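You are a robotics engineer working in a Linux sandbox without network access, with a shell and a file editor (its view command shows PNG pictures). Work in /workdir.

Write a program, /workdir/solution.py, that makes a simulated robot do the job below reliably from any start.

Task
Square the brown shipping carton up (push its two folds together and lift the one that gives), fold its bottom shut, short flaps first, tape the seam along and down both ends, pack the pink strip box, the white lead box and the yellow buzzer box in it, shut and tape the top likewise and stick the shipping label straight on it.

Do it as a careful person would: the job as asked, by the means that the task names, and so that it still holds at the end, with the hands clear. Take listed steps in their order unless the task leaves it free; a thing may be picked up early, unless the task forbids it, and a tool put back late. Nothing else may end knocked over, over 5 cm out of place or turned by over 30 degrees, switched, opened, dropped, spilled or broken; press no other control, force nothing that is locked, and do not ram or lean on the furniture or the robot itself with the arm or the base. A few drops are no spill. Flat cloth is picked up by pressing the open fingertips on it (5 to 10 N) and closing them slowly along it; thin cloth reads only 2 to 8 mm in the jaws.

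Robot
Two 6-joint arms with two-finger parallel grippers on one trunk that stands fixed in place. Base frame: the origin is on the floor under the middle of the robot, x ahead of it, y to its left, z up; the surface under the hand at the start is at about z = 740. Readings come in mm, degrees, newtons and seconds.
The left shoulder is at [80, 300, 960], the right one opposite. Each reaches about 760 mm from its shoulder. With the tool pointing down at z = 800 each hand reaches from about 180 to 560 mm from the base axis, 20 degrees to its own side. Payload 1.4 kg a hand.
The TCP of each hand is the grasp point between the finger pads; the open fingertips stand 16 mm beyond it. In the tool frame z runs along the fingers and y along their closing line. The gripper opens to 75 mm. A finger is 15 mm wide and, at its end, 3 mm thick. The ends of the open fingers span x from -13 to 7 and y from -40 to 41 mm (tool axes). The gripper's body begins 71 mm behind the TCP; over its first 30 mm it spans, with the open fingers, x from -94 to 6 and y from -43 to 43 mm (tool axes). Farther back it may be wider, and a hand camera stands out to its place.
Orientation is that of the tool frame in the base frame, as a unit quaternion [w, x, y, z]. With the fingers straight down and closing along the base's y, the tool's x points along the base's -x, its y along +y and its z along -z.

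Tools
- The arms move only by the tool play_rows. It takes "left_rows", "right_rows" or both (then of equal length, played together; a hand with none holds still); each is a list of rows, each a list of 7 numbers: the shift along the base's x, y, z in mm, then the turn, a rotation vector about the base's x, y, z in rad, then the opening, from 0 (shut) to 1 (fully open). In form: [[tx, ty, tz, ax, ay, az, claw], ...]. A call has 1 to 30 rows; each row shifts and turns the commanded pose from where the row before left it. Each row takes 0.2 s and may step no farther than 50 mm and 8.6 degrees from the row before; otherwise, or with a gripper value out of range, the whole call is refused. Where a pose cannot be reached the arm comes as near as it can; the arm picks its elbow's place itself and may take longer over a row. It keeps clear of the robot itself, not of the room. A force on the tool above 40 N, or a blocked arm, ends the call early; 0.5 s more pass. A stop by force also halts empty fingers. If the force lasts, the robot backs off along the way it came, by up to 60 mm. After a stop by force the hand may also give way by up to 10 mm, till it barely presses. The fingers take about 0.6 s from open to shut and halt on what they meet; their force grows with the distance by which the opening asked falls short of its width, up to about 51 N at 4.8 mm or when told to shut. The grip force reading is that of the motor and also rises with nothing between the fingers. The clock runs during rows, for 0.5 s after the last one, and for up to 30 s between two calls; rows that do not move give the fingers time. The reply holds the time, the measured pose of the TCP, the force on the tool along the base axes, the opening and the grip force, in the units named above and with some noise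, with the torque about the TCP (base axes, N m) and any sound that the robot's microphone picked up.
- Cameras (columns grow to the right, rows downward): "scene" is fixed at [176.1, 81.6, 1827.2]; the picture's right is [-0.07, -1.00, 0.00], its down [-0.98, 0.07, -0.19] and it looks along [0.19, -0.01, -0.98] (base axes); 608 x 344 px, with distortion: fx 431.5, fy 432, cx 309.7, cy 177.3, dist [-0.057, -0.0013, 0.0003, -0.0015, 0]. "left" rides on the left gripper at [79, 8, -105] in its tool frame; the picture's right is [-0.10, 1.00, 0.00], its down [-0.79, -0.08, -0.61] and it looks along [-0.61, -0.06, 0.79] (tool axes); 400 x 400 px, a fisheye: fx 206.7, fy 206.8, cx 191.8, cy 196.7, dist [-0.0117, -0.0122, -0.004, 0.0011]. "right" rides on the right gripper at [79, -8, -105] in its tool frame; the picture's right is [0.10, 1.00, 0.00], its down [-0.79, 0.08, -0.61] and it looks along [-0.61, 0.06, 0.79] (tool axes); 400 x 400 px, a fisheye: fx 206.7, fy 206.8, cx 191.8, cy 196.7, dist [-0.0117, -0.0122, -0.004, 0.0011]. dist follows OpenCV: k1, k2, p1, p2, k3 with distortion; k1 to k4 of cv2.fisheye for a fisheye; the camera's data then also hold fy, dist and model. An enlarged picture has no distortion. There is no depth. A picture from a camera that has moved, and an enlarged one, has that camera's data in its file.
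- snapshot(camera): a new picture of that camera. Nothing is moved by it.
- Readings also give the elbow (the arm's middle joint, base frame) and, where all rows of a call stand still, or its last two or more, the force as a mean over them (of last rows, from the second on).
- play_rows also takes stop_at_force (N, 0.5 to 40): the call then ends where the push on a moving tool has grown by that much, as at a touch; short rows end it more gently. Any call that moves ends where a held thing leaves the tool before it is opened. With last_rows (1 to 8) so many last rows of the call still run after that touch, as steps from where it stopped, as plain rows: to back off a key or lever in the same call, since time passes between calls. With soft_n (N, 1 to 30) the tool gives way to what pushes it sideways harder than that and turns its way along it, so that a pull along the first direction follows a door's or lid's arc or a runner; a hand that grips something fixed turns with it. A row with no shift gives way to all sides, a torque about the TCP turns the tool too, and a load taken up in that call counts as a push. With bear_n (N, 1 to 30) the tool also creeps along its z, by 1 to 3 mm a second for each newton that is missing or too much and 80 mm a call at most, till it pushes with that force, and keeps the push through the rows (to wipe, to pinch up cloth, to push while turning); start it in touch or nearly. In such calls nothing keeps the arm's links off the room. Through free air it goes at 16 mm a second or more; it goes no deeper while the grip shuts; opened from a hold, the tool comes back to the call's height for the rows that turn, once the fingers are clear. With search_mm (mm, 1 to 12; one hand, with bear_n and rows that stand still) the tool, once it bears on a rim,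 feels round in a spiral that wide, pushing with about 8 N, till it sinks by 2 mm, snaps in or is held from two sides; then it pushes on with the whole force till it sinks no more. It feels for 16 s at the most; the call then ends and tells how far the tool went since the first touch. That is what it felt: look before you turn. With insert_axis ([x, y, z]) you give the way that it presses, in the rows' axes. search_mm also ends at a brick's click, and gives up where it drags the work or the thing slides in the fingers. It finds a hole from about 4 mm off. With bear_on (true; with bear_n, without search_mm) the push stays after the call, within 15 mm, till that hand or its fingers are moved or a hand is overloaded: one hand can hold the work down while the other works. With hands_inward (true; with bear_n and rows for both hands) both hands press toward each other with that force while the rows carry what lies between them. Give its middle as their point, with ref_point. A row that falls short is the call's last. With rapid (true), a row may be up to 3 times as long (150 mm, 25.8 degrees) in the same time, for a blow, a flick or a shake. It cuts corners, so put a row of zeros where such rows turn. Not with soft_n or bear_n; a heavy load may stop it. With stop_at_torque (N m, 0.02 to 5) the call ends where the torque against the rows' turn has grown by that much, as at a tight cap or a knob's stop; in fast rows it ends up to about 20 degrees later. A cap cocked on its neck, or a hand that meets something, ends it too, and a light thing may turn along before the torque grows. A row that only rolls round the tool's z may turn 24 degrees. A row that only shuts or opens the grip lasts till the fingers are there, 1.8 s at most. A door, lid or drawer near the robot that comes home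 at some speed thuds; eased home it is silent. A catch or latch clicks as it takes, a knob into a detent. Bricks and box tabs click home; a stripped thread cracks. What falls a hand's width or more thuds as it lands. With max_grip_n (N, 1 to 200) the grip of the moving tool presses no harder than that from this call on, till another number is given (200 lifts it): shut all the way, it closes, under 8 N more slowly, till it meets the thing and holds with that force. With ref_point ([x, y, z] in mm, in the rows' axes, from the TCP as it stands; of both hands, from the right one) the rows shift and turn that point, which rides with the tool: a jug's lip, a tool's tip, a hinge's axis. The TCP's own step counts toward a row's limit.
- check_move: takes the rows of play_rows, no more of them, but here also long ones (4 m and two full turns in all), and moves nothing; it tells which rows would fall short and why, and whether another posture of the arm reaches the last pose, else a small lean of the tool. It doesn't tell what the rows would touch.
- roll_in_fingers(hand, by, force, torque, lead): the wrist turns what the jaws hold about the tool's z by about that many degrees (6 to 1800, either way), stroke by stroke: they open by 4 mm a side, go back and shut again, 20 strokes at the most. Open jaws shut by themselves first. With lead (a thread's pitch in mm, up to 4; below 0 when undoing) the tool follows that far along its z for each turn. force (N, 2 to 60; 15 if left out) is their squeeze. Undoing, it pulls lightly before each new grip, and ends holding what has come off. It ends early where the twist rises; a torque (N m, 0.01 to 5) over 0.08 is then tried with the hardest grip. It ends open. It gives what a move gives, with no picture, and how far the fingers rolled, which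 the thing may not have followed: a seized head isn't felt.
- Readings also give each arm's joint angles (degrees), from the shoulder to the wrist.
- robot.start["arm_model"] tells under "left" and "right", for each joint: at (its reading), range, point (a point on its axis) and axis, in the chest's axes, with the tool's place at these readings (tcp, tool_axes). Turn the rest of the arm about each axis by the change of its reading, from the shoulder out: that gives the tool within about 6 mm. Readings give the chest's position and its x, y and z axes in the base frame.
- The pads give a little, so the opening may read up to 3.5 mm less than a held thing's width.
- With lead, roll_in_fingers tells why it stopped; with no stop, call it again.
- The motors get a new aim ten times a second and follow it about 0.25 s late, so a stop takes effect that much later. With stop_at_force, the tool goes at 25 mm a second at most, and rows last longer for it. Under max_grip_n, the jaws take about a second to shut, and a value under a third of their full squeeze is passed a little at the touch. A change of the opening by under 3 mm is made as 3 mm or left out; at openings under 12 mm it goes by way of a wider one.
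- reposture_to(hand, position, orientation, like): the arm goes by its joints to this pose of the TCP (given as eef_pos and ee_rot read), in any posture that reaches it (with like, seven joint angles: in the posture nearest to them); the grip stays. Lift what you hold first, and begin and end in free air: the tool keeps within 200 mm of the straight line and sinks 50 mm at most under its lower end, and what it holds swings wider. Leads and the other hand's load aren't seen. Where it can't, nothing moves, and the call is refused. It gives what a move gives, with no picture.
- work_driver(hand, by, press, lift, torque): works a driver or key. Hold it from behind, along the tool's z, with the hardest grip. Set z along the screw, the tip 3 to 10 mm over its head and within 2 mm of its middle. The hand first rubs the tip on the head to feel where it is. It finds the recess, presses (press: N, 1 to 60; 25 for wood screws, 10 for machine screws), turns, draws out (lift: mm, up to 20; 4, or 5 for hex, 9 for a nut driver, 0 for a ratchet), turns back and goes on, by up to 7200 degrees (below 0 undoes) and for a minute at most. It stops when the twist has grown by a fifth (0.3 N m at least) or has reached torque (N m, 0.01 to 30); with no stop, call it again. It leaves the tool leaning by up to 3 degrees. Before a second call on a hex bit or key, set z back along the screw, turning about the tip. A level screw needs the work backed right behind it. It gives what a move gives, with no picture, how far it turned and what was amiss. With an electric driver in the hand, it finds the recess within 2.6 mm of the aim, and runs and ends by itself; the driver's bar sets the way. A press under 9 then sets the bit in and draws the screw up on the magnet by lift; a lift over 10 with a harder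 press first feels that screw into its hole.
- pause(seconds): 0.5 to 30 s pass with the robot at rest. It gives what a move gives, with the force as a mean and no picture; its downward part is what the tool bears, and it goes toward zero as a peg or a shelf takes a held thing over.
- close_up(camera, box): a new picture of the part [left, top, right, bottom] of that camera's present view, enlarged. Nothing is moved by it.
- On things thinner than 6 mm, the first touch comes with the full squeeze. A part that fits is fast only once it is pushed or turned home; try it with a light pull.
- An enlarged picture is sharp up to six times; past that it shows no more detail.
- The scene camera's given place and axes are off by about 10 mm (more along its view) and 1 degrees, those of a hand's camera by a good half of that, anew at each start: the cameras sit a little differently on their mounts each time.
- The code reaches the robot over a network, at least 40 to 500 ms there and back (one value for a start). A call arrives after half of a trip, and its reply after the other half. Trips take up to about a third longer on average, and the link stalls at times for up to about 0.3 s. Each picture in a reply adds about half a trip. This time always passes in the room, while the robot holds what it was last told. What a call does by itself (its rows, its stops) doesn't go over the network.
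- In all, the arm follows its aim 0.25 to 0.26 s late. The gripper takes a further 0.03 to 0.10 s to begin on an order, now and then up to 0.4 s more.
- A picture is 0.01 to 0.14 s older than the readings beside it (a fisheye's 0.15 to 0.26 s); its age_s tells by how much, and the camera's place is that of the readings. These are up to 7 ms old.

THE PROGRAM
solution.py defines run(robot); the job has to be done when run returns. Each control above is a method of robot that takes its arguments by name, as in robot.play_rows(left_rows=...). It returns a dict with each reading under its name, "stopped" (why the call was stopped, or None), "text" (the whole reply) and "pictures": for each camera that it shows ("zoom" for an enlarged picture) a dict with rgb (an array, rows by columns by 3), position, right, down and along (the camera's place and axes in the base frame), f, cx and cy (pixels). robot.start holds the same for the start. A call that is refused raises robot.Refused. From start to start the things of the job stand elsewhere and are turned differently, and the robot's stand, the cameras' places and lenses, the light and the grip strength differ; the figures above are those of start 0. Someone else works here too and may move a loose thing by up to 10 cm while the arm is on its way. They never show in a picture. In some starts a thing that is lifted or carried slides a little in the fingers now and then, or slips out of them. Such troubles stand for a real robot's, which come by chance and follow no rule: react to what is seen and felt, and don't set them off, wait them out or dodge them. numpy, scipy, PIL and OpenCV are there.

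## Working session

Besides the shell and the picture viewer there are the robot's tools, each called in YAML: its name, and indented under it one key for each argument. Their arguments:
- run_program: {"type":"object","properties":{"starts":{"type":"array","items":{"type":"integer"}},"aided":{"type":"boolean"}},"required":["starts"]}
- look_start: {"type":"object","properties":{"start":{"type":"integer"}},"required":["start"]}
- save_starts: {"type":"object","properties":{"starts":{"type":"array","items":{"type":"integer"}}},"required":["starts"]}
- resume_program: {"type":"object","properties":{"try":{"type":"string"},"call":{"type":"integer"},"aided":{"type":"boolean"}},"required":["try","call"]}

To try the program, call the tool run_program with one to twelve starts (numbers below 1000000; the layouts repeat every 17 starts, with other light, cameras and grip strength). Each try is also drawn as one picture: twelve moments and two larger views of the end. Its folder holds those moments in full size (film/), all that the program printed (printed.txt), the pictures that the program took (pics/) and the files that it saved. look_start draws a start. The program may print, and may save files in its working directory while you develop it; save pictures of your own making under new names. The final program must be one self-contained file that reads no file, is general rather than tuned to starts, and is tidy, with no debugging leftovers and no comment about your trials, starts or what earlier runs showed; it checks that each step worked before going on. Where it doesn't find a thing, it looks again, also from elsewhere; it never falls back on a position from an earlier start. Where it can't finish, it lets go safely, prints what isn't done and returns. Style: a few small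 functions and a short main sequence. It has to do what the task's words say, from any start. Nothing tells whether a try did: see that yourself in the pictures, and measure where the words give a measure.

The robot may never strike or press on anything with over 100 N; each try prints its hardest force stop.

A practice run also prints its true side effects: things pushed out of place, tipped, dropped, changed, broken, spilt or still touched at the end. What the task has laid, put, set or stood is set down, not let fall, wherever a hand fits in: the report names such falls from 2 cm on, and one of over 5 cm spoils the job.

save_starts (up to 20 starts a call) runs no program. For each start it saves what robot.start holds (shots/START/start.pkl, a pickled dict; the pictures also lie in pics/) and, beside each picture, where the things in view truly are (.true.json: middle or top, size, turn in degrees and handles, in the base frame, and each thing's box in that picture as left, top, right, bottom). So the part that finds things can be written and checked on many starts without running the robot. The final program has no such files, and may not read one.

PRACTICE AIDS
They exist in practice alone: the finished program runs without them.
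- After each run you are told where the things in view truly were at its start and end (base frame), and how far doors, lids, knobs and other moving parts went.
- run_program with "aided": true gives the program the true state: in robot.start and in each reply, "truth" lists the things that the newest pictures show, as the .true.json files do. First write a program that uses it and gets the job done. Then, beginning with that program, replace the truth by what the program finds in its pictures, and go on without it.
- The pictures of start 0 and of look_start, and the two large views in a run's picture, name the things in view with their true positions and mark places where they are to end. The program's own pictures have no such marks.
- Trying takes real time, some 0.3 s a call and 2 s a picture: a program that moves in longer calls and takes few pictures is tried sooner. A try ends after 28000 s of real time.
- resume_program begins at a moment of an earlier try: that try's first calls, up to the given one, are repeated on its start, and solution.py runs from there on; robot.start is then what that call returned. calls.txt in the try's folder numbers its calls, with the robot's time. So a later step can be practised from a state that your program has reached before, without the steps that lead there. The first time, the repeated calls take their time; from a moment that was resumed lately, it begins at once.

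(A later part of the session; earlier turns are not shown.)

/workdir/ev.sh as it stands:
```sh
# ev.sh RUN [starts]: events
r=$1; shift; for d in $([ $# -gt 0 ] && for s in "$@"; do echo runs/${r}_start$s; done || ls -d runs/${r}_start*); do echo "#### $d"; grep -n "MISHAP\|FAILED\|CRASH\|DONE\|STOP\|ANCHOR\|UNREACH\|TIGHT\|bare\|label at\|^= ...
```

```bash
cd /workdir && N=8 bash ev.sh 144 | cut -c1-220; grep -h "tip \(near\|creased\|over\|astride\|pressed\|level\)" runs/144*/log.txt | cut -c1-200 | head -60
```

```text
#### runs/144_start1000
[4] 143:STOP  [('right', '7', '4.0')] []
[4] 151:ANCHOR right False [ 0.1 -0.5 -0.7  0.1  4.9  0.7] time: 783.6
[4] 165:DONE t813
#### runs/144_start1001
[1] 44:STOP  [('right', '5', '6.0')] []
[1] 60:UNREACHABLE left [206.4 106.9 904.9] (([-89.1, -30.5, 176. , -22.6,  47. ,  46.6]), (-1.0289544204629522))
[2] 66:ANCHOR right False [ 0.2 -0.2  0.6 -0.   0.7 -0.3] time: 289.8
[4] 162:DONE t638
#### runs/144_start1002
[4] 147:STOP gun slid [10.3  0.  -8.3] 1.6
[4] 165:DONE t845
#### runs/144_start1006
[4] 148:DONE t586
#### runs/144_start134
[1] 58:UNREACHABLE left [191.4 114.9 915.6] (([-94.8, -43. , 175.4,  -7.6,  49.6,  44. ]), (-0.3727637368949388))
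[4] 162:    bare [(0), (4), (0)]
[4] 163:DONE t666
#### runs/144_start150
[4] 150:STOP  [('right', '7', '4.0')] []
[4] 158:ANCHOR right False [-0.1 -0.6 -1.1 -0.1  5.   0.7] time: 815.4
[4] 172:DONE t844
    tip near down [-24. -10.  26.] roll 3 F [ 1. -0. 20.] true tip [-23. -10.  27.] [411.5 -72.8 916.8] yaw 1.3 tip 0 w=88 n=52 f=71 l=89 r=89
    tip creased [-25. -16.   7.] roll 4 F [ 1. -1. 24.] true tip [-22. -15.   8.] [409.9 -72.5 916.8] yaw 1.4 tip 0 w=88 n=80 f=90 l=90 r=90
    tip over [-79.  -2.  63.] roll 0 F [-4.  1. -3.] 
    tip astride [-84.   1.  20.] roll 0 F [-1. -0. 10.] 
    tip pressed [-82.   1.   9.] roll 0 F [-4.  1. 22.] 
    tip level [-79.   1.   8.] roll -0 F [-3.  0. 20.] 
    tip near down [-23. -12.  29.] roll 3 F [ 3. -3. 21.] true tip [-21. -13.  30.] [409.8 -52.3 916.9] yaw 2.2 tip 0 w=88 n=49 f=71 l=88 r=89
    tip creased [-24. -14.   6.] roll 5 F [ 1.  0. 28.] true tip [-21. -16.   8.] [410.9 -51.3 916.9] yaw 2.1 tip 0 w=88 n=78 f=90 l=90 r=90
    tip over [-80.  -3.  60.] roll 0 F [ 5. -1.  2.] 
    tip astride [-87. -11.  20.] roll -2 F [-1. -1. 13.] 
    tip pressed [-86. -11.   9.] roll -2 F [-3. -0. 22.] 
    tip level [-79.  -5.   9.] roll -1 F [-3. -1. 21.] 
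    tip near down [-22.  -6.  27.] roll 2 F [ 2. -1. 19.] true tip [-23.  -6.  28.] [417.  -57.6 916.8] yaw 2.5 tip 0 w=88 n=59 f=70 l=89 r=89
    tip creased [-22.   2.   7.] roll -0 F [ 1.  1. 24.] true tip [-23.  -2.   9.] [421.4 -57.4 916.8] yaw 2.6 tip 0 w=88 n=90 f=90 l=90 r=90
    tip over [-79.  -2.  63.] roll -0 F [ 0.  0. -2.] 
    tip astride [-88.   1.  19.] roll 0 F [-2. -0. 11.] 
    tip pressed [-88.   0.   9.] roll -0 F [-2.  1. 22.] 
    tip level [-83.  -8.   8.] roll -1 F [-2.  0. 20.] 
    tip near down [-25.  -9.  28.] roll 3 F [ 2.  1. 21.] true tip [-24.  -9.  29.] [405.9 -53.  916.8] yaw 0.6 tip 0 w=88 n=51 f=70 l=89 r=89
    tip creased [-27. -17.   6.] roll 5 F [-0.  2. 27.] true tip [-25. -16.   7.] [404.3 -53.  916.8] yaw 0.8 tip 0 w=88 n=79 f=90 l=90 r=90
    tip over [-81.  -4.  62.] roll -0 F [-4. -0. -2.] 
    tip astride [-86.  -1.  20.] roll 0 F [-1. -1. 10.] 
    tip pressed [-85.   1.   8.] roll 0 F [-3. -0. 21.] 
    tip level [-76.   1.   8.] roll 0 F [-2.  0. 20.] 
    tip near down [-21. -10.  28.] roll 2 F [ 2. -3. 21.] true tip [-20. -11.  29.] [415.3 -50.  916.8] yaw 2.3 tip 0 w=88 n=55 f=71 l=89 r=89
    tip creased [-21.  -8.   5.] roll 2 F [ 1. -1. 25.] true tip [-20. -12.   6.] [419.1 -49.4 916.8] yaw 2.4 tip 0 w=88 n=86 f=90 l=90 r=90
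    tip over [-80.  -3.  64.] roll -0 F [-1.  1.  3.] 
    tip astride [-86.  -7.  21.] roll -2 F [-2. -1. 11.] 
    tip pressed [-87.  -7.   9.] roll -2 F [-2. -0. 22.] 
    tip level [-82.  -1.   9.] roll -1 F [-4.  0. 21.] 
    tip near down [-26.   4.  21.] roll 0 F [ 1.  1. 20.] true tip [-25.   4.  22.] [410.3 -71.9 916.8] yaw 3.8 tip 0 w=88 n=71 f=69 l=89 r=89
    tip creased [-26.   0.   6.] roll 1 F [-0.  3. 27.] true tip [-25.   1.   7.] [409.3 -72.1 916.8] yaw 3.9 tip 0 w=88 n=90 f=90 l=90 r=90
    tip over [-81.   2.  62.] roll 0 F [ 1.  1. -2.] 
    tip astride [-86.   1.  19.] roll 1 F [-2.  0. 10.] 
    tip pressed [-84.   3.  10.] roll 0 F [-3. -1. 21.] 
    tip level [-79.   7.   9.] roll 0 F [-3.  0. 19.] 
```

```bash
cd /workdir && grep -n -B6 -A14 "gun slid" runs/144_start1002/log.txt | cut -c1-220; wc -l fin/*.py; grep -i "slip\|slid" runs/144_start1002/*.txt | cut -c1-200 | head
```

```text
141-   #38 t708 s [393.1 -76.5 918. ] yaw 45.3 tip 0 w=88 n=83 f=94 l=89 r=89 fit 0.36 | off [0.4 2.4] 0.5 n-8 f+4 tip 0
142-    tip level [-83.  -8.   8.] roll -1 F [-2.  0. 20.] 
143-    gun sits [  3.6  -0.  -11.2] 2.3
144-     ready roller [153.5  12.5 -27.3] F [-5.5 -2.7 -4.7] w 21.8 grip off [-2.  -1.9  3.8]
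145-     up roller [126.   -1.6 -21.3] F [ 5.8 -0.  -6.8] w 21.8 
146-     over roller [94.4 -0.9 18.7] F [ 4.8  3.2 -2.5] w 21.8 
147:STOP gun slid [10.3  0.  -8.3] 1.6
148-     first half roller [ 2.9 -0.9 13.5] F [3.8 1.9 3.5] w 21.8 grip off [-1.1 -0.2  2.8]
149-     second half roller [-94.4   1.   13.9] F [ 1.5 -2.6 -0.7] w 21.8 
150-   holds t771 l at [426.3 -22.5 930.9] err [-4.8  0.1  4.2] 2.0deg F [ 0.4  1.8 11.5] w 0.0
151-     edge roller [-101.7   -0.9   14. ] F [ 2.7 -1.8  0. ] w 21.8 
152-     round roller [-133.7   -0.7  -20.6] F [-1.4 -0.4 -1.7] w 21.8 
153-     down roller [-125.    -0.4  -56.7] F [-5.5 -0.9 -1. ] w 21.8 grip off [-1.2 -2.3  4.4]
154-     HEARD heard: snap
155-     cut roller [-131.3    8.   -48.5] F [-6.1  2.9 -1.9] w 21.8 
156-     away roller [-157.5   -2.8  -74. ] F [ 1.8 -2.1 -4.3] w 21.8 
157-   holds t798 l at [431.1 -25.7 931.7] err [-0.  -3.1  5. ] 0.8deg F [ 1.2  0.2 12.1] w 0.0
158-    gun score 1.63
159-   #42 t829 gun [ 373. -587.] 21 err [-1.  -0.6] -0.3 ['s', 'r']
160-   #43 t829 s [400.2 -82.3 918. ] yaw 48.7 tip 0 w=88 n=90 f=90 l=89 r=89 fit 0.29 | off [1.3 1.3] 0.0  tip 0
161-camera left (-40, 62, 0, 230) 10 1.00
   108 fin/cal.py
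    32 fin/cam.py
    76 fin/carton.py
   123 fin/dev.py
   385 fin/fold.py
   241 fin/handle.py
   125 fin/hands.py
   367 fin/job.py
   136 fin/kin.py
    49 fin/mask.py
    71 fin/plan.py
   267 fin/rig.py
   132 fin/see.py
   158 fin/things.py
   115 fin/track.py
   259 fin/world.py
    22 fin/x1.py
    18 fin/x2.py
  2684 total
runs/144_start1002/log.txt:   slid t622 l at [366.8  42.7 905.7] err [ 3.5 -6.5  5.1] 2.0deg F [ 3.5 -1.2 -0.5] w 55.6
runs/144_start1002/log.txt:   slid t622 r at [ 408.9 -202.8  901.4] err [-4.1  6.5  1. ] 2.2deg F [ 3.9 -2.6  0.3] w 55.9
runs/144_start1002/log.txt:STOP gun slid [10.3  0.  -8.3] 1.6
runs/144_start1002/trace.txt:425 t605.4 1 settle<reach<slide_carton | l q [-19.6  36.3  75.7  45.4 -44.8  85.9] trail [-0.2 -0.9  1.9 -1.5  0.8  0.4] F [ 2.6 -0.4  0.5  0.   9.   3. ] w 55.6 g 0 | r q
runs/144_start1002/trace.txt:426 t606.4 1 settle<reach<slide_carton | l q [-19.6  36.3  77.6  44.4 -44.6  85.9] trail [-0.2 -1.   1.2 -1.4  0.8 -0.6] F [ 1.2  0.1 -0.3 -4.  -2.  -7. ] w 55.6 g 0 | r q
runs/144_start1002/trace.txt:427 t607.5 1 settle<reach<slide_carton | l q [-19.6  36.2  76.3  44.2 -44.6  85.8] trail [-0.2 -1.1  0.  -1.2  0.8 -0.8] F [-2.2  0.4 -1.  -2.   2.  -3. ] w 55.6 g 0 
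runs/144_start1002/trace.txt:432 t611.6 2 move<slide_carton<tape_seam | l q [-22.6  35.1  83.9  38.1 -43.5  82.6] trail [-0.1 -2.1  1.2 -2.1  0.7 -1.1] F [  5.5  -1.9  -0.7  -4.    6.  -10. ] w 55.6 g
runs/144_start1002/trace.txt:433 t612.7 1 settle<slide_carton<tape_seam | l q [-22.4  33.7  84.   36.2 -43.6  81.8] trail [ 0.2 -1.7  1.3 -1.5 -0.7 -0.8] F [ 2.9 -1.6 -0.2 10.   0.  -4. ] w 55.6 g 0 |
runs/144_start1002/trace.txt:434 t613.7 1 settle<slide_carton<tape_seam | l q [-22.4  33.9  84.2  36.8 -43.6  81.9] trail [ 0.2  0.8  1.3  0.4 -0.7  0.6] F [-0.2  0.1  1.1  0.  -5.   3. ] w 55.6 g 0 |
runs/144_start1002/trace.txt:435 t614.8 1 settle<slide_carton<tape_seam | r q [  0.   -4.4 135.5  26.2  41.9 -33.7] trail [ 0.2 -0.8 -1.   1.   0.9 -0.6] F [ 0.1  0.2 -2.  -6.  -3.  -3. ] w 56.6 g 0 
```

```bash
cd /workdir && cat fin/job.py
```

```text
from fold import *

TAPE_RUN = {'up': [(126, -52, 25), (126, -34, 25), (126, -16, 25)],
            'over': [(132, -4, 25), (132, 22, 24), (112, 26, 23), (96, 24, 22), (94, 20, 22)],
            'first half': [(92, 14, 22), (65, 14, 21), (35, 14, 20), (5, 14, 18)],
            'second half': [(-25, 14, 6), (-60, 14, -10), (-92, 14, -25)],
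            'edge': [(-104, 14, -30)],
            'round': [(-120, 22, -38), (-138, 16, -48), (-138, -16, -55), (-134, -22, -55)],
            'down': [(-126, -22, -55), (-126, -40, -55), (-126, -56, -55)],
            'cut': [(-132, -58, -28)],
            'away': [(-160, -72, -25)]}
TIPPING = [(0, 882), (15, 898), (30, 903), (45, 898), (60, 880), (72, 855), (80, 835), (82, 819)]
LABEL_ASIDE = -29


def taping_poses(S):
    run = [TAPE_RUN[part][-1] for part in ('second half', 'down', 'away')] + [TAPE_RUN['round'][2], (140, -52, 25)]
    return {'right': [gun_at(S, *step) @ GRIP_TO_TAPE for step in run],
            'left': [end_tool(S, 'left', (80, 0, 3), 34), side_tool(S, (-15, 100, 25)), side_tool(S, (0, 55, 25))]}


def gun_room(S, blocks):
    """How far the running gun and its hand keep from the room, the robot and the arm that holds the carton."""
    start, end = gun_at(S, 150, -52, 25), [gun_at(S, *step) for step in TAPE_RUN['edge'] + TAPE_RUN['round'] + TAPE_RUN['down'][2:]]
    guns, holder = np.vstack([gun_bulk(G) for G in end]), whole_arm('left', side_tool(S, (0, 55, 0)), 0)
    fingers = np.vstack([balls('right', joints_for('right', G @ GRIP_TO_TAPE)[0], 22)[:12] for G in end])
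    return min(clearance(gun_bulk(start), blocks[1:]), clearance(guns, blocks[1:], holder) + 12, clearance(fingers, [], holder) - 45)


def run_gun(rig, S, part, pressing=NONE, speed=35):
    """Run the roller along a part of the seam with a force given in the carton's axes; gives S shifted to where the roller felt it."""
    arm, force = rig.arms['right'], S[:3, :3] @ pressing
    way = units(force)
    for step in TAPE_RUN[part]:
        for _ in range(3):
            rig.firm({'right': [gun_at(S, *step) @ arm.hold]}, {'right': force}, {'right': way}, speed=speed, spin=14 if part == 'cut' else 25)
            if not follow_gun(rig):
                break
        S = shifted(S, way * np.clip(0.7 * way @ (apply(arm.at(), arm.point) - apply(arm.aim, arm.point)), -2, 4))
    gunlog(rig, S, part)  #D
    return S


def straddle_slit(rig):
    """Bring the open left fingertips down on both long flaps; tells whether neither has gone into the slit between them."""
    S = reach(rig, lambda S: {'left': end_tool(S, 'left', (80, 0, 70), 34)}, 1, 'near', 'far')
    check(long_flaps_beyond(rig, 28), 'a long flap stands up')
    slit = 38.5 * np.subtract(*np.sin(np.radians([rig.carton.angles['near'], rig.carton.angles['far']])))
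    rig.move({'left': end_tool(S, 'left', (80, slit, 64), 34)}, speed=40)
    rig.settle('left', within=1.5)
    tiplog(rig, 'left', S, 'over')  #D
    rig.move({'left': end_tool(S, 'left', (80, slit / 2, 18), 34)}, push={'left': -6 * Z}, speed=30)
    S = see_carton(rig, 'near', 'far', near=68, far=68)
    tiplog(rig, 'left', S, 'astride')  #D
    if not long_flaps_beyond(rig, 52):
        lift(rig, 'left', by=52 * Z)
        see_carton(rig, 'near', 'far', near=42, far=42)
        return False
    return True


def hold_shut(rig):
    """Hold the long flaps down with the left hand and bring the gun before the carton's right end."""
    check(any(straddle_slit(rig) for _ in range(3)), 'the long flaps could not be pressed down')
    level = end_tool(rig.carton.S, 'left', (80, 0, 3), 34)
    rig.move({'left': level}, push={'left': -14 * Z}, speed=30)
    tiplog(rig, 'left', rig.carton.S, 'pressed')  #D
    rig.move({'left': level}, {'left': 40 / 75}, rest=2)
    S = see_carton(rig, 'near', 'far', near=90, far=90)
    tiplog(rig, 'left', S, 'level')  #D
    height = apply(inv(S) @ rig.arms['left'].at(), TIP)[2]
    check(long_flaps_beyond(rig, 55) and 0 < height < 17, 'the long flaps are not held shut')
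    note_carton(rig, rig.carton.changed(near=90, far=90))
    rig.travel('right', gun_at(S, 160, -30, 25) @ rig.arms['right'].hold)
    follow_gun(rig, 0)
    check((gap(rig.arms['right'].hold, GRIP_TO_TAPE) < vec(20, 11)).all(), 'the tape gun has slid in the fingers')
    return S


def draw_off(rig, onward):
    """Draw the left hand off the flaps along its fingers, then take it on through these poses."""
    left = rig.arms['left']
    clear = shifted(left.aim, 12 * Z - 22 * left.aim[:3, 2])
    check(any(rig.move({'left': clear}, push={'left': NONE}) for _ in range(3)), 'the left hand does not come off the carton')
    check(any(rig.move({'left': onward}, {'left': 0}) for _ in range(3)), 'the left hand cannot make way')


def lay_tape(rig, S):
    """Tape up the right end, along the seam and down the left end, and cut; the left hand makes way and holds the carton."""
    gunlog(rig, S, 'ready')  #D
    rig.move({'right': [gun_at(S, along, height, 25) @ rig.arms['right'].hold for along, height in ((160, -35), (140, -52))]})
    rig.settle('right')
    run_gun(rig, S, 'up', -5 * X, 25)
    run_gun(rig, S, 'over')
    felt = run_gun(rig, S, 'first half', -6 * Z)
    draw_off(rig, [end_tool(S, 'left', (86, 70, 38), 34), side_tool(S, (-50, 135, 25))])
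    felt = run_gun(rig, felt, 'second half', -6 * Z)
    rig.move({'left': [side_tool(S, (-15, 100, 25)), side_tool(S, (0, 55, 25))]})
    rig.move({'left': side_tool(S, (0, 55, 2))}, push={'left': -8 * Z}, speed=40)
    status(rig, 'holds', ['left'])  #D
    run_gun(rig, felt, 'edge', -6 * Z)
    run_gun(rig, felt, 'round')
    felt = run_gun(rig, felt, 'down', 5 * X, 25)
    run_gun(rig, felt, 'cut', 3 * X)
    rig.relax('right')
    run_gun(rig, felt, 'away', speed=30)
    rig.relax('right')
    status(rig, 'holds', ['left'])  #D
    draw_off(rig, [side_tool(S, (-30, 130, 30))])


def look_at_seam(rig):
    """Pictures of the seam and of both its ends."""
    S = rig.carton.S
    for hand in SIDE:
        bring_camera(rig, hand, apply(S, (-SIDE[hand] * 114, 0, -10)), S[:3, :3] @ unit((-SIDE[hand], 0, 0.6)))
    views = glance(rig, S[:3, 3])
    keep('seam', views, S=S, angles=rig.carton.angles)  #D
    return views


def tape_seam(rig):
    """Tape the seam that is uppermost, along it and down both ends."""
    fold_long_flaps(rig)
    usual = Carton(seam_frame(390, -80, rig.carton.S[2, 3], 45), **rig.carton.angles)
    slide_carton(rig, *site(rig, usual, taping_poses, (0, -4, 4, -8, 8, -12, 12), gun_room))
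    go_to_posture(rig, 'left')
    take_gun(rig)
    lift(rig, 'right', by=90 * Z)
    lay_tape(rig, hold_shut(rig))
    go_to_posture(rig, 'left')
    lift(rig, 'right', by=150 * Z)
    rig.travel('right', shifted(rig.things['gun'] @ rig.arms['right'].hold, 70 * Z))
    follow_gun(rig, 12)
    put(rig, 'gun', rig.things['gun'])
    see_carton(rig)
    views = look_at_seam(rig)
    S = see_carton(rig, 'near', 'far')
    check(long_flaps_beyond(rig, 70), 'the tape does not hold the seam')
    note_carton(rig, rig.carton.changed(near=90, far=90))
    log('    bare', bare_lengths(views, S))  #D
    check((bare_lengths(views, S) < vec(14, 40, 14)).all(), 'the tape does not cover the seam and both its ends')


def tipping_poses(S):
    frames = [pose((*S[:2, 3], z), S[:3, :3] @ turn(X, -angle)) for angle, z in TIPPING[::2] + TIPPING[-1:]]
    return {hand: [clamp_tool(frames[0], hand, 30)] + [clamp_tool(K, hand) for K in frames] + [clamp_tool(frames[-1], hand, 25)] for hand in SIDE}


def tip_over(rig):
    """Tip the carton on its side between both hands."""
    goal, will_do = site(rig, Carton(seam_frame(415, 0, BOTTOM_UP), **rig.carton.angles), tipping_poses)
    slide_carton(rig, goal, will_do)

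    def clamps(K, out=0):
        return {hand: clamp_tool(K, hand, out) for hand in SIDE}
    K = reach(rig, lambda S: clamps(shifted(S, -51.5 * Z), 30), 0.73) @ pose(-51.5 * Z)
    rig.move(clamps(K, 12))
    rig.settle(*SIDE)
    rig.move(clamps(K), push={hand: SIDE[hand] * 10 * K[:3, 0] for hand in SIDE}, speed=30)
    note_carton(rig, Carton(pose((*goal[:2, 3], TABLE + 79), goal[:3, :3] @ turn(X, -90)) @ pose(50.5 * Z), **rig.carton.angles).turned_over())
    way = [pose((*G[:2, 3], z), G[:3, :3] @ turn(X, -angle)) for angle, z in TIPPING for G in [blend(K, goal, angle / 82)]]
    rig.move({hand: [clamps(G)[hand] for G in way] for hand in SIDE}, speed=60)
    status(rig, 'tipped')  #D
    rig.move({hand: [clamps(way[-1], 12)[hand], shifted(clamps(way[-1], 25)[hand], 20 * Z)] for hand in SIDE}, push=dict.fromkeys(SIDE, NONE), speed=60)
    see_carton(rig)
    lift(rig, *SIDE, by=70 * Z)
    go_to_posture(rig, 'right')


def packing_tool(S, name, height=0):
    """The hand with a box at this height over its place in the carton; it leans, as it is wider than the box."""
    (along, lean), off, tilt = BOX_PLACES[name]
    aside = np.sign(lean) * np.interp(height, (48, 130), (16, 6))
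    T = S @ pose((along, aside, BOXES[name][2] / 2 - 92 + height), turn(Z, 180)) @ box_grip(BOXES[name], off, tilt)
    T = about(T[:3, 3], S[:3, 1], np.interp(height, (85, 130), (tilt, min(tilt, 0))) - tilt) @ T
    T = about(T[:3, 3], S[:3, 0], np.interp(height, (130, 220), (0, 25))) @ T
    return about(T[:3, 3] + 72 * Z, S[:3, 0], lean * np.interp(height, (48, 130), (1, 0))) @ T


def packing_poses(S):
    return {'left': [short_tool(S, 'left', 0)] + [packing_tool(S, name, height) for name in BOXES for height in (130, 220)], 'right': [short_tool(S, 'right', 0)]}


def packing_site(rig):
    return site(rig, Carton(seam_frame(385, 45, UPRIGHT), other=90), packing_poses)


def turn_over(rig):
    """Tip the carton on its side, then stand it on its bottom by a top flap."""
    if not rig.carton.angles['other']:
        tip_over(rig)
    if rig.carton.lies():
        stand_up(rig, packing_site(rig)[0], -5)
        rig.move({'left': rig.arms['left'].aim}, {'left': 0.7}, {'left': NONE}, rest=2)
        lift(rig, 'left', by=-55 * rig.arms['left'].aim[:3, 2])
        see_carton(rig, *FLAPS)


def lower_box(rig, name):
    """Lower the held box to the carton's floor; tells whether it got there."""
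    left = rig.arms['left']
    S = reach(rig, lambda S: {'left': packing_tool(S, name, 220)}, None)
    rig.move({'left': packing_tool(S, name, 175)}, speed=70)
    for height in (130, 85, 48, 22, -2):
        rig.move({'left': packing_tool(S, name, height)}, speed=70 if height > 30 else 35)
        rig.settle('left', tries=2 if height > 0 else 0)
        status(rig, 'down %d' % height, ['left'])  #D
        if left.at()[2, 3] > left.aim[2, 3] + 20:
            rig.move({'left': [packing_tool(S, name, back) for back in (48, 85, 130, 175, 220) if back > height]})
            return False
    release(rig, name)
    rig.move({'left': [packing_tool(S, name, height) for height in (35, 85, 130, 175, 200)]})
    return True


def lies_packed(rig, name):
    """Whether the left camera sees a box at its place in the carton."""
    along, lean = BOX_PLACES[name][0]
    top = see_carton(rig) @ pose((along, 36 * np.sign(lean), BOXES[name][2] - 96))
    share = covered([rig.look('left')], {'grey': 1, 'pink': 1, 'lemon': 1}, top, BOXES[name])
    log('    packed %.2f' % share)  #D
    return share > 0.25


def fetch_box(rig, name):
    clear_site(rig)
    return pick(rig, name, packing_grip(rig, name, rig.things[name])[0])


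def pack(rig):
    """Set the three boxes down side by side in the carton."""
    for name in [name for name in BOX_PLACES if name in rig.things]:
        if (np.abs(apply(inv(rig.carton.S), rig.things[name][:3, 3])[:2]) > (110, 75)).any():
            check(any(fetch_box(rig, name) for _ in range(4)), 'the %s box could not be picked up' % name)
            check(any(lower_box(rig, name) for _ in range(3)), 'the %s box does not go into the carton' % name)
            check(lies_packed(rig, name), 'the %s box is not in the carton' % name)
            boxlog(rig)  #D
        del rig.things[name]
        rig.blocks.pop(name, None)


def label_tool(S, grip, back, height):
    return S @ pose((-back, LABEL_ASIDE, height + 2), turn(Z, 180)) @ grip


def label_pull(F, azimuth, pitch):
    """The hand before the label's free end, on it, and peeling it off the feeder."""
    grip = F @ label_grip(azimuth, pitch)
    return [F @ label_grip(azimuth, pitch, -30), grip, shifted(grip, -25 * F[:3, 0] + 20 * Z), shifted(F @ label_grip(azimuth, pitch - 8), -40 * F[:3, 0] + 120 * Z)]


def take_label(rig):
    """Slide the carton to where it can be labelled, and pull the label off the feeder."""
    ways = itertools.product(range(-40, 41, 10), (30, 22, 38, 46))
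    way = choose(ways, lambda w: 0.1 * abs(w[0]) + 0.2 * abs(w[1] - 30), lambda w: ease(rig, 'right', label_pull(rig.things['label'], *w), solid(rig, 'label'), 40))[0]
    log('label grip', way)  #D
    grip = label_grip(0.82 * way[0], way[1] + 2)
    usual = Carton(seam_frame(400, 20, UPRIGHT, 0), **rig.carton.angles)
    slide_carton(rig, *site(rig, usual, lambda S: {'right': [label_tool(S, grip, 23, 110), label_tool(S, grip, 0, 6), label_tool(S, grip, -50, 22)]}, range(-30, 31, 10)))
    go_to_posture(rig, 'left')
    F = reach_thing(rig, 'right', 'label', label_grip(*way, -30), 40 / 75)
    check(F is not None, 'the label feeder has moved')
    rig.move({'right': F @ label_grip(*way)}, speed=40)
    rig.settle('right')
    rig.grip({'right': 0})
    rig.move({'right': label_pull(F, *way)[2:]}, speed=50)
    labellog(rig, 'up')  #D
    check(covered([rig.look('right')], {'white': 1}, F, LABEL) < 0.25, 'the label has stayed on its feeder')
    del rig.things['label']
    rig.arms['right'].carry('label', grip, [(*apply(grip, (-3, 0, z)), 42) for z in (40, 90)])


def dab(rig, S, along, across=0):
    """Press the left fingertips on a spot of the label."""
    def spot(height):
        return aimed(apply(S, (along, LABEL_ASIDE + across, height + 5)), -68, 48)
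    rig.travel('left', spot(22), 0)
    rig.move({'left': spot(0)}, push={'left': -7 * Z}, speed=15)
    status(rig, 'dab', ['left'])  #D


def straighten_label(rig, S):
    """Turn the label, which lies on the top without sticking yet, along the seam."""
    right, turned = rig.arms['right'], 0
    if bring_camera(rig, 'left', apply(S, (-30, LABEL_ASIDE - 15, 10))):
        for _ in range(3):
            skew = label_skew(rig.look('left'), S)
            labellog(rig, 'laid')  #D
            if abs(skew) < 1.2:
                break
            turned = np.clip(turned - skew, -10, 10)
            rig.move({'right': label_tool(about(apply(S, (-20, LABEL_ASIDE, 0)), Z, turned) @ S, right.hold, 0, 6)}, speed=20)
            rig.settle('right')


def lay_label(rig):
    """Lay the label on the top, along the seam; the left hand tacks it while the right one lets go."""
    right = rig.arms['right']
    grip = right.hold
    S = reach(rig, lambda S: {'right': label_tool(S, grip, 23, 112)}, None)
    labellog(rig, 'over')  #D
    for back, height in ((23, 85), (15, 60), (5, 35), (0, 15), (0, 6)):
        rig.move({'right': label_tool(S, grip, back, height)}, speed=40)
        rig.settle('right')
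    straighten_label(rig, S)
    dab(rig, S, -40)
    rig.move({'right': shifted(right.aim, 5 * Z)}, {'right': 14 / 75})
    rig.move({'right': shifted(right.aim, 11 * Z - 47 * unit(right.aim[:3, 2] * (1, 1, 0)))}, speed=30)
    right.carry(None)
    go_to_posture(rig, 'right')
    lift(rig, 'left', by=22 * Z)


def stick_label(rig):
    """Stick the label on, press it down all over and see that it sits straight."""
    if 'label' in rig.things:
        take_label(rig)
    if rig.arms['right'].load:
        lay_label(rig)
    for spot in ((0, 0), (42, 0), (42, 22), (0, 22), (-42, 22), (-42, -22), (0, -22), (42, -22)):
        dab(rig, rig.carton.S, *spot)
        lift(rig, 'left', by=22 * Z)
    labellog(rig, 'end')  #D
    label = label_on(look_at_seam(rig), see_carton(rig))
    log('    label at', label is not None and (label[:2, 3], azimuth_of(label[:3, 0])))  #D
    check(label is not None and abs(label[1, 0]) < np.sin(np.radians(9)), 'the label does not sit straight on the top')


def withdraw(rig):
    for hand in SIDE:
        go_to_posture(rig, hand)


def attempt(rig, step, tries=4):
    """Do a step; after a mishap let go, look again and take the step up from where things stand."""
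    for k in range(tries):
        try:
            if k and rig.carton is not None:
                find_carton(rig)
                for name in list(rig.things):
                    with suppress(Failed):
                        locate(rig, name)
            return step(rig)
        except rig.mishaps as mishap:
            log('MISHAP', mishap, 'call', DEV['n'], '' if isinstance(mishap, Failed) else 'CRASH ' + traceback.format_exc()[-700:])  #D
            let_go(rig)
            if k == tries - 1:
                raise Failed(mishap)


STEPS = [(survey, 'finding the things'), (erect, 'squaring the carton up'),
         (fold_bottom_short_flaps, "folding the bottom's short flaps"), (fold_long_flaps, "folding the bottom's long flaps"),
         (tape_seam, 'taping the bottom'), (turn_over, 'turning the carton over'), (pack, 'packing the boxes'),
         (fold_top_short_flaps, "folding the top's short flaps"), (fold_long_flaps, "folding the top's long flaps"),
         (tape_seam, 'taping the top'), (put_gun_back, 'putting the tape gun back'), (stick_label, 'sticking the label on'),
         (withdraw, 'drawing the hands back')]


def run(robot):
    rig = Rig(robot)
    for k, (step, _) in enumerate(STEPS):
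        try:
            attempt(rig, step)
        except Failed as mishap:
            print('Stopped, as %s. Not done: %s.' % (mishap, ', '.join(aim for _, aim in STEPS[k:])))
            return
```

```bash
cd /workdir && cat fin/world.py
```

```text
from hands import *
from cal import *
from track import *

PARK = (12, -18, 105, 65, 0, 0)
LOOKS = [(15, 12, 163, -62, -64, -85), (-61, 25, 145, -74, 38, -85), (-25, 51, 45, 62, -22, -107), (-64, 22, 72, 76, 36, -89),
         (-36, 17, 99, 49, -1, -27), (-14, 16, 100, 39, 0, 0), (-61, 54, 58, 75, 41, -16), (-28, 39, 46, 72, 8, 88),
         (-58, 26, 69, 77, 10, 103), (-64, -2, 160, -52, 44, 72), (5, 15, 158, -73, -58, 92), (21, -15, 135, 29, -60, 107),
         (9, -1, 120, 46, 1, 17)]
UNKNOWN_ROOM = {'things': (pose((0, 0, TABLE)), (2000, 2000, 78)), 'wall': (pose((0, 990, 1000)), (2000, 500, 1000)),
                'leaflet': (pose((510, 0, TABLE), turn(Y, 30)) @ pose((200, 0, 150)), (200, 420, 170))}
BULK = {'flat': ((0, 0, 0), FLAT), 'gun': ((0, 0, 0), vec(307, 125, 58)), 'label': ((13, 0, -38), vec(142, 118, 78)),
        **{name: ((0, 0, 0), size) for name, size in BOXES.items()}}
NONE = np.zeros(3)
FAIR_FIT = 0.06


def go_to_posture(rig, hand, q=PARK):
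    side = SIDE[hand]
    rig.travel(hand, chain(hand, vec(*q) * (side, 1, 1, 1, side, side))[0], 1, speed=220, spin=40)


def close_up(rig, point, radius):
    """The scene camera's enlarged picture of a place, in a list that is empty if it does not see the place."""
    middle, size = rig.scene.project(point), vec(*rig.scene.rgb.shape[1::-1])
    half = size / size[1] * radius * scale_at(rig.scene, point)
    low, high = (middle - half).clip(0, size), (middle + half).clip(0, size)
    return [rig.look('scene', np.r_[low, high])] if (high - low > half).all() else []


def glance(rig, point, radius=190):
    """Pictures of a place from all the cameras that face it, except those of hands that are bent by pressing."""
    views = close_up(rig, point, radius)
    for hand, arm in rig.arms.items():
        sight = apply(inv(arm.at()), point) - (79, 0, -105)
        if unit(sight) @ (-0.61, 0, 0.79) > 0.5 and np.linalg.norm(sight) < 560 and np.linalg.norm(arm.push) < 10 and not arm.adrift:
            views.append(rig.look(hand))
    return views


def look_round(rig):
    views = []
    for hand in SIDE:
        for q in LOOKS:
            go_to_posture(rig, hand, q)
            views.append(rig.look(hand))
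        go_to_posture(rig, hand)
    return views


def remember(rig, name, T):
    shift, size = BULK[name]
    rig.things[name], rig.blocks[name] = T, (T @ pose(shift), size / 2)
    return T


def free_hands(rig):
    return [hand for hand, arm in rig.arms.items() if not arm.held and not arm.push.any() and (arm.claw > 0 or arm.width < 1)]


def bring_camera(rig, hand, point, facing=Z):
    """Bring a hand's camera to where it sees a place that faces this way; tells whether it could."""
    def viewpoint(way):
        sight = slanted(*way[:2])
        R = axes(sight, x=turn(sight, way[2]) @ -Z) @ turn(Y, 18)
        return pose(point - way[3] * sight - R @ (79, 0, -105), R)

    def worth(way):
        easy = ease(rig, hand, [viewpoint(way)], solid(rig), 75)
        return easy if easy < 0 else min(easy, room(balls(hand, joints_for(hand, viewpoint(way))[0], 75)) + 6)
    room, ways = rig.room(hand), itertools.product(range(-180, 180, 20), (15, 35, 50, 62), (0, -40, 40, -80, 80), (230, 280, 340))
    way, value = choose(ways, lambda w: 25 * (1 + slanted(*w[:2]) @ facing) + 0.02 * w[3], worth)
    log('camera', hand, way, '%.0f %.2f' % (value, -slanted(*way[:2]) @ facing))  #D
    if value > 0:
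        rig.travel(hand, viewpoint(way), 1)
    return value > 0


def look_over_table(rig):
    """Pictures of the whole table, by the free hands in turn, from high up."""
    for hand in free_hands(rig):
        go_to_posture(rig, hand)
    views = [rig.look('scene')]
    for hand in free_hands(rig):
        for x, y in ((330, 400), (520, 380), (500, 150), (340, 100)):
            if bring_camera(rig, hand, vec(x, SIDE[hand] * y, TABLE + 150)):
                views.append(rig.look(hand))
        go_to_posture(rig, hand)
    return views


def searches(rig, near, radius):
    """Pictures for finding a thing, ever more thoroughly, each with the pose round which to search."""
    if near is not None:
        yield glance(rig, near[:3, 3], radius), near
        for hand in sorted(free_hands(rig), key=lambda hand: gap(rig.arms[hand].aim, near)[0])[:1]:
            bring_camera(rig, hand, near[:3, 3])
            yield glance(rig, near[:3, 3], radius + 110), near
    views = look_over_table(rig)
    yield views, near
    yield views, None


def locate(rig, name):
    """Look at a thing again; if it is not where it was, look for it from elsewhere."""
    for views, near in searches(rig, rig.things.get(name), 200 if name in ('flat', 'gun') else 130):
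        T = FINDERS[name](rig, views, near)
        noted(rig, name, views, T)  #D
        if T is not None:
            return remember(rig, name, T)
    raise Failed('cannot find the ' + name)


def survey(rig):
    """Look round with all cameras, calibrate the robot by what they see, and find the room and the things."""
    rig.blocks = dict(UNKNOWN_ROOM)
    for hand in SIDE:
        go_to_posture(rig, hand)
    rig.scene = rig.look('scene')
    views = [rig.scene]
    for place in ((740, 100, 880), (740, -100, 880), (390, 30, 745), (560, -380, 800), (450, 300, 770)):
        views += close_up(rig, vec(*place), 150)
    views += look_round(rig)
    marks = calibrate(rig, [view for view in views if view.camera == 'scene' or np.abs(view.arms[view.camera].strain()).max() < 1.5])
    for arm in rig.arms.values():
        arm.aim = arm.at()
    rig.edge, rig.wall = find_table(views)
    rig.blocks = {'wall': (pose((0, rig.wall + 500, 1000)), (2000, 500, 1000)), 'leaflet': find_leaflet(marks)}
    for name, find in FINDERS.items():
        T = find(rig, views, None)
        if T is not None:
            remember(rig, name, T)
    align(rig, views, dict(rig.things))  #D
    for name in FINDERS.keys() - rig.things.keys():
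        locate(rig, name)
    rig.last_seen = flat_carton(rig.things.pop('flat'))
    note_carton(rig, rig.last_seen)
    del rig.blocks['flat']


def note_carton(rig, carton):
    rig.carton, rig.blocks['carton'] = carton, carton.block()
    return carton.S


def see_carton(rig, *loose, **angles):
    """Measure where the carton is, and those of its angles that may have changed."""
    guess = rig.carton.changed(**angles)
    note_carton(rig, guess)
    views = glance(rig, guess.block()[0][:3, 3])
    carton, fit = track(views, guess, loose)
    tracked(rig, views, guess, loose, carton, fit)  #D
    if fit <= FAIR_FIT and len(views) > 1:
        carton, fit = track(views[:1], guess, loose)
        tracked(rig, views[:1], guess, loose, carton, fit)  #D
        fit -= 0.2
    check(fit > FAIR_FIT, 'the carton is not as it should be')
    rig.last_seen = carton
    return note_carton(rig, carton)


def find_carton(rig):
    """Search for the carton, which may be as it was last seen, as it was meant to be, or flat."""
    for views, near in searches(rig, rig.carton.block()[0], 260):
        flat = find_flat(rig, views, None) if near is None and rig.last_seen.lies() else None
        guesses = [rig.carton, rig.last_seen] if flat is None else [flat_carton(flat)]
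        loose = [('walls',) if guess.lies() else FLAPS + ('walls',) * (guess.angles['other'] == 0) for guess in guesses]
        carton, fit = max((track(views, *way) for way in zip(guesses, loose)), key=lambda found: found[1])
        tracked(rig, views, guesses[0], loose[0], carton, fit)  #D
        if fit > 2 * FAIR_FIT:
            rig.last_seen = carton
            return note_carton(rig, carton)
    raise Failed('cannot find the carton')


def solid(rig, *skip):
    return FIXED + [block for name, block in rig.blocks.items() if name not in skip]


def ease(rig, hand, poses, blocks, width=30, held=()):
    """The least of the degrees that the joints keep from their ends and of the millimetres that the hand keeps from blocks."""
    least = np.inf
    for T in poses:
        least = min(least, rig.arms[hand].comfort(T))
        if least > -5:
            spheres = balls(hand, joints_for(hand, T)[0], width, held)
            least = min(least, clearance(spheres, blocks[1:]) + 6, clearance(spheres[4:], blocks[:1]) + 6)
    return least


def choose(options, cost, worth, enough=10):
    """The option whose worth, counted up to what is enough, most exceeds its cost; and that worth."""
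    best = (-np.inf, None, None)
    for option in sorted(options, key=cost):
        if enough - cost(option) <= best[0]:
            break
        value = min(enough, worth(option))
        best = max(best, (value - cost(option), option, value), key=lambda b: b[0])
    return best[1:]


def site(rig, usual, poses, swivels=(0,), further=lambda S, blocks: np.inf):
    """The place near the usual one at which a carton stands free and the hands best take their poses; and a test for places that will do."""
    blocks = solid(rig, 'carton', *BOXES)

    def worth(S):
        rim = np.vstack([a + (np.roll(a, 1, 0) - a) * s for a in Carton(S, **usual.angles).corners() for s in (0, 0.5)])
        room = min(clearance(np.c_[rim, np.zeros(len(rim))], blocks[1:]) - 4, rim[:, 0].mean() - rig.edge - 70, further(S, blocks))
        room = room if usual.lies() else min(room, rim[:, 0].min() - rig.edge + 38)
        return room if room < -15 else min(room, *(ease(rig, hand, own, blocks) for hand, own in poses(S).items()))
    changes = itertools.product(range(-80, 61, 10), range(-80, 61, 20), swivels)
    change, value = choose(changes, lambda c: 0.05 * np.linalg.norm(vec(*c) * (1, 1, 2)), lambda c: worth(slid(usual.S, c)))
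    log('site', change, 'worth %.0f' % value)  #D
    goal = slid(usual.S, change)
    return goal, lambda S: (gap(S, goal) < vec(9, 3)).all() or (gap(S, goal) < vec(32, 9)).all() and worth(S) > value - 6


def reach(rig, poses, claw, *loose):
    """Bring the hands to their poses near the carton; they follow if it turns out to have moved."""
    for _ in range(4):
        S = rig.carton.S
        for hand, T in poses(S).items():
            rig.travel(hand, T, claw[hand] if isinstance(claw, dict) else claw)
        rig.settle(*poses(S))
        if (gap(S, see_carton(rig, *loose)) < vec(14, 7)).all():
            return rig.carton.S
    raise Failed('the carton does not stay in place')


def reach_thing(rig, hand, name, hover, claw):
    """Bring a hand to its pose near a thing and look again; gives the thing's pose, or None if it has moved."""
    T = rig.things[name]
    rig.travel(hand, T @ hover, claw)
    rig.settle(hand)
    seen = locate(rig, name)
    if name in BOXES and seen[:3, 0] @ T[:3, 0] < 0:
        seen = remember(rig, name, slid(seen, (0, 0, 180)))
    if (gap(T, seen) < vec(14, 10)).all():
        if gap(rig.arms[hand].aim, T @ hover)[0] > 5:
            rig.travel(hand, T @ hover, claw)
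        return seen


def lift(rig, *hands, by=45 * Z):
    """Take hands off their work; one that is far out leans as it rises, so that it stays within reach."""
    def raised(arm, lean):
        T = shifted(arm.aim, by)
        return about(T[:3, 3], np.cross(T[:3, 3] - arm_base(arm.hand), Z), lean * by[2]) @ T
    leans = {hand: choose((0, 0.07, 0.14, 0.2), lambda lean: 15 * lean, lambda lean: rig.arms[hand].comfort(raised(rig.arms[hand], lean)), 5)[0] for hand in hands}
    rig.relax(*hands)
    rig.move({hand: raised(rig.arms[hand], leans[hand]) for hand in hands}, push=dict.fromkeys(hands, NONE))


def arrived(rig, hand):
    """Whether a hand that went down got to its aim, rather than onto something."""
    arm = rig.arms[hand]
    off = arm.at()[:3, 3] - arm.aim[:3, 3]
    log('    arrived', off)  #D
    return off[2] < 7 and np.hypot(*off[:2]) < 9
```

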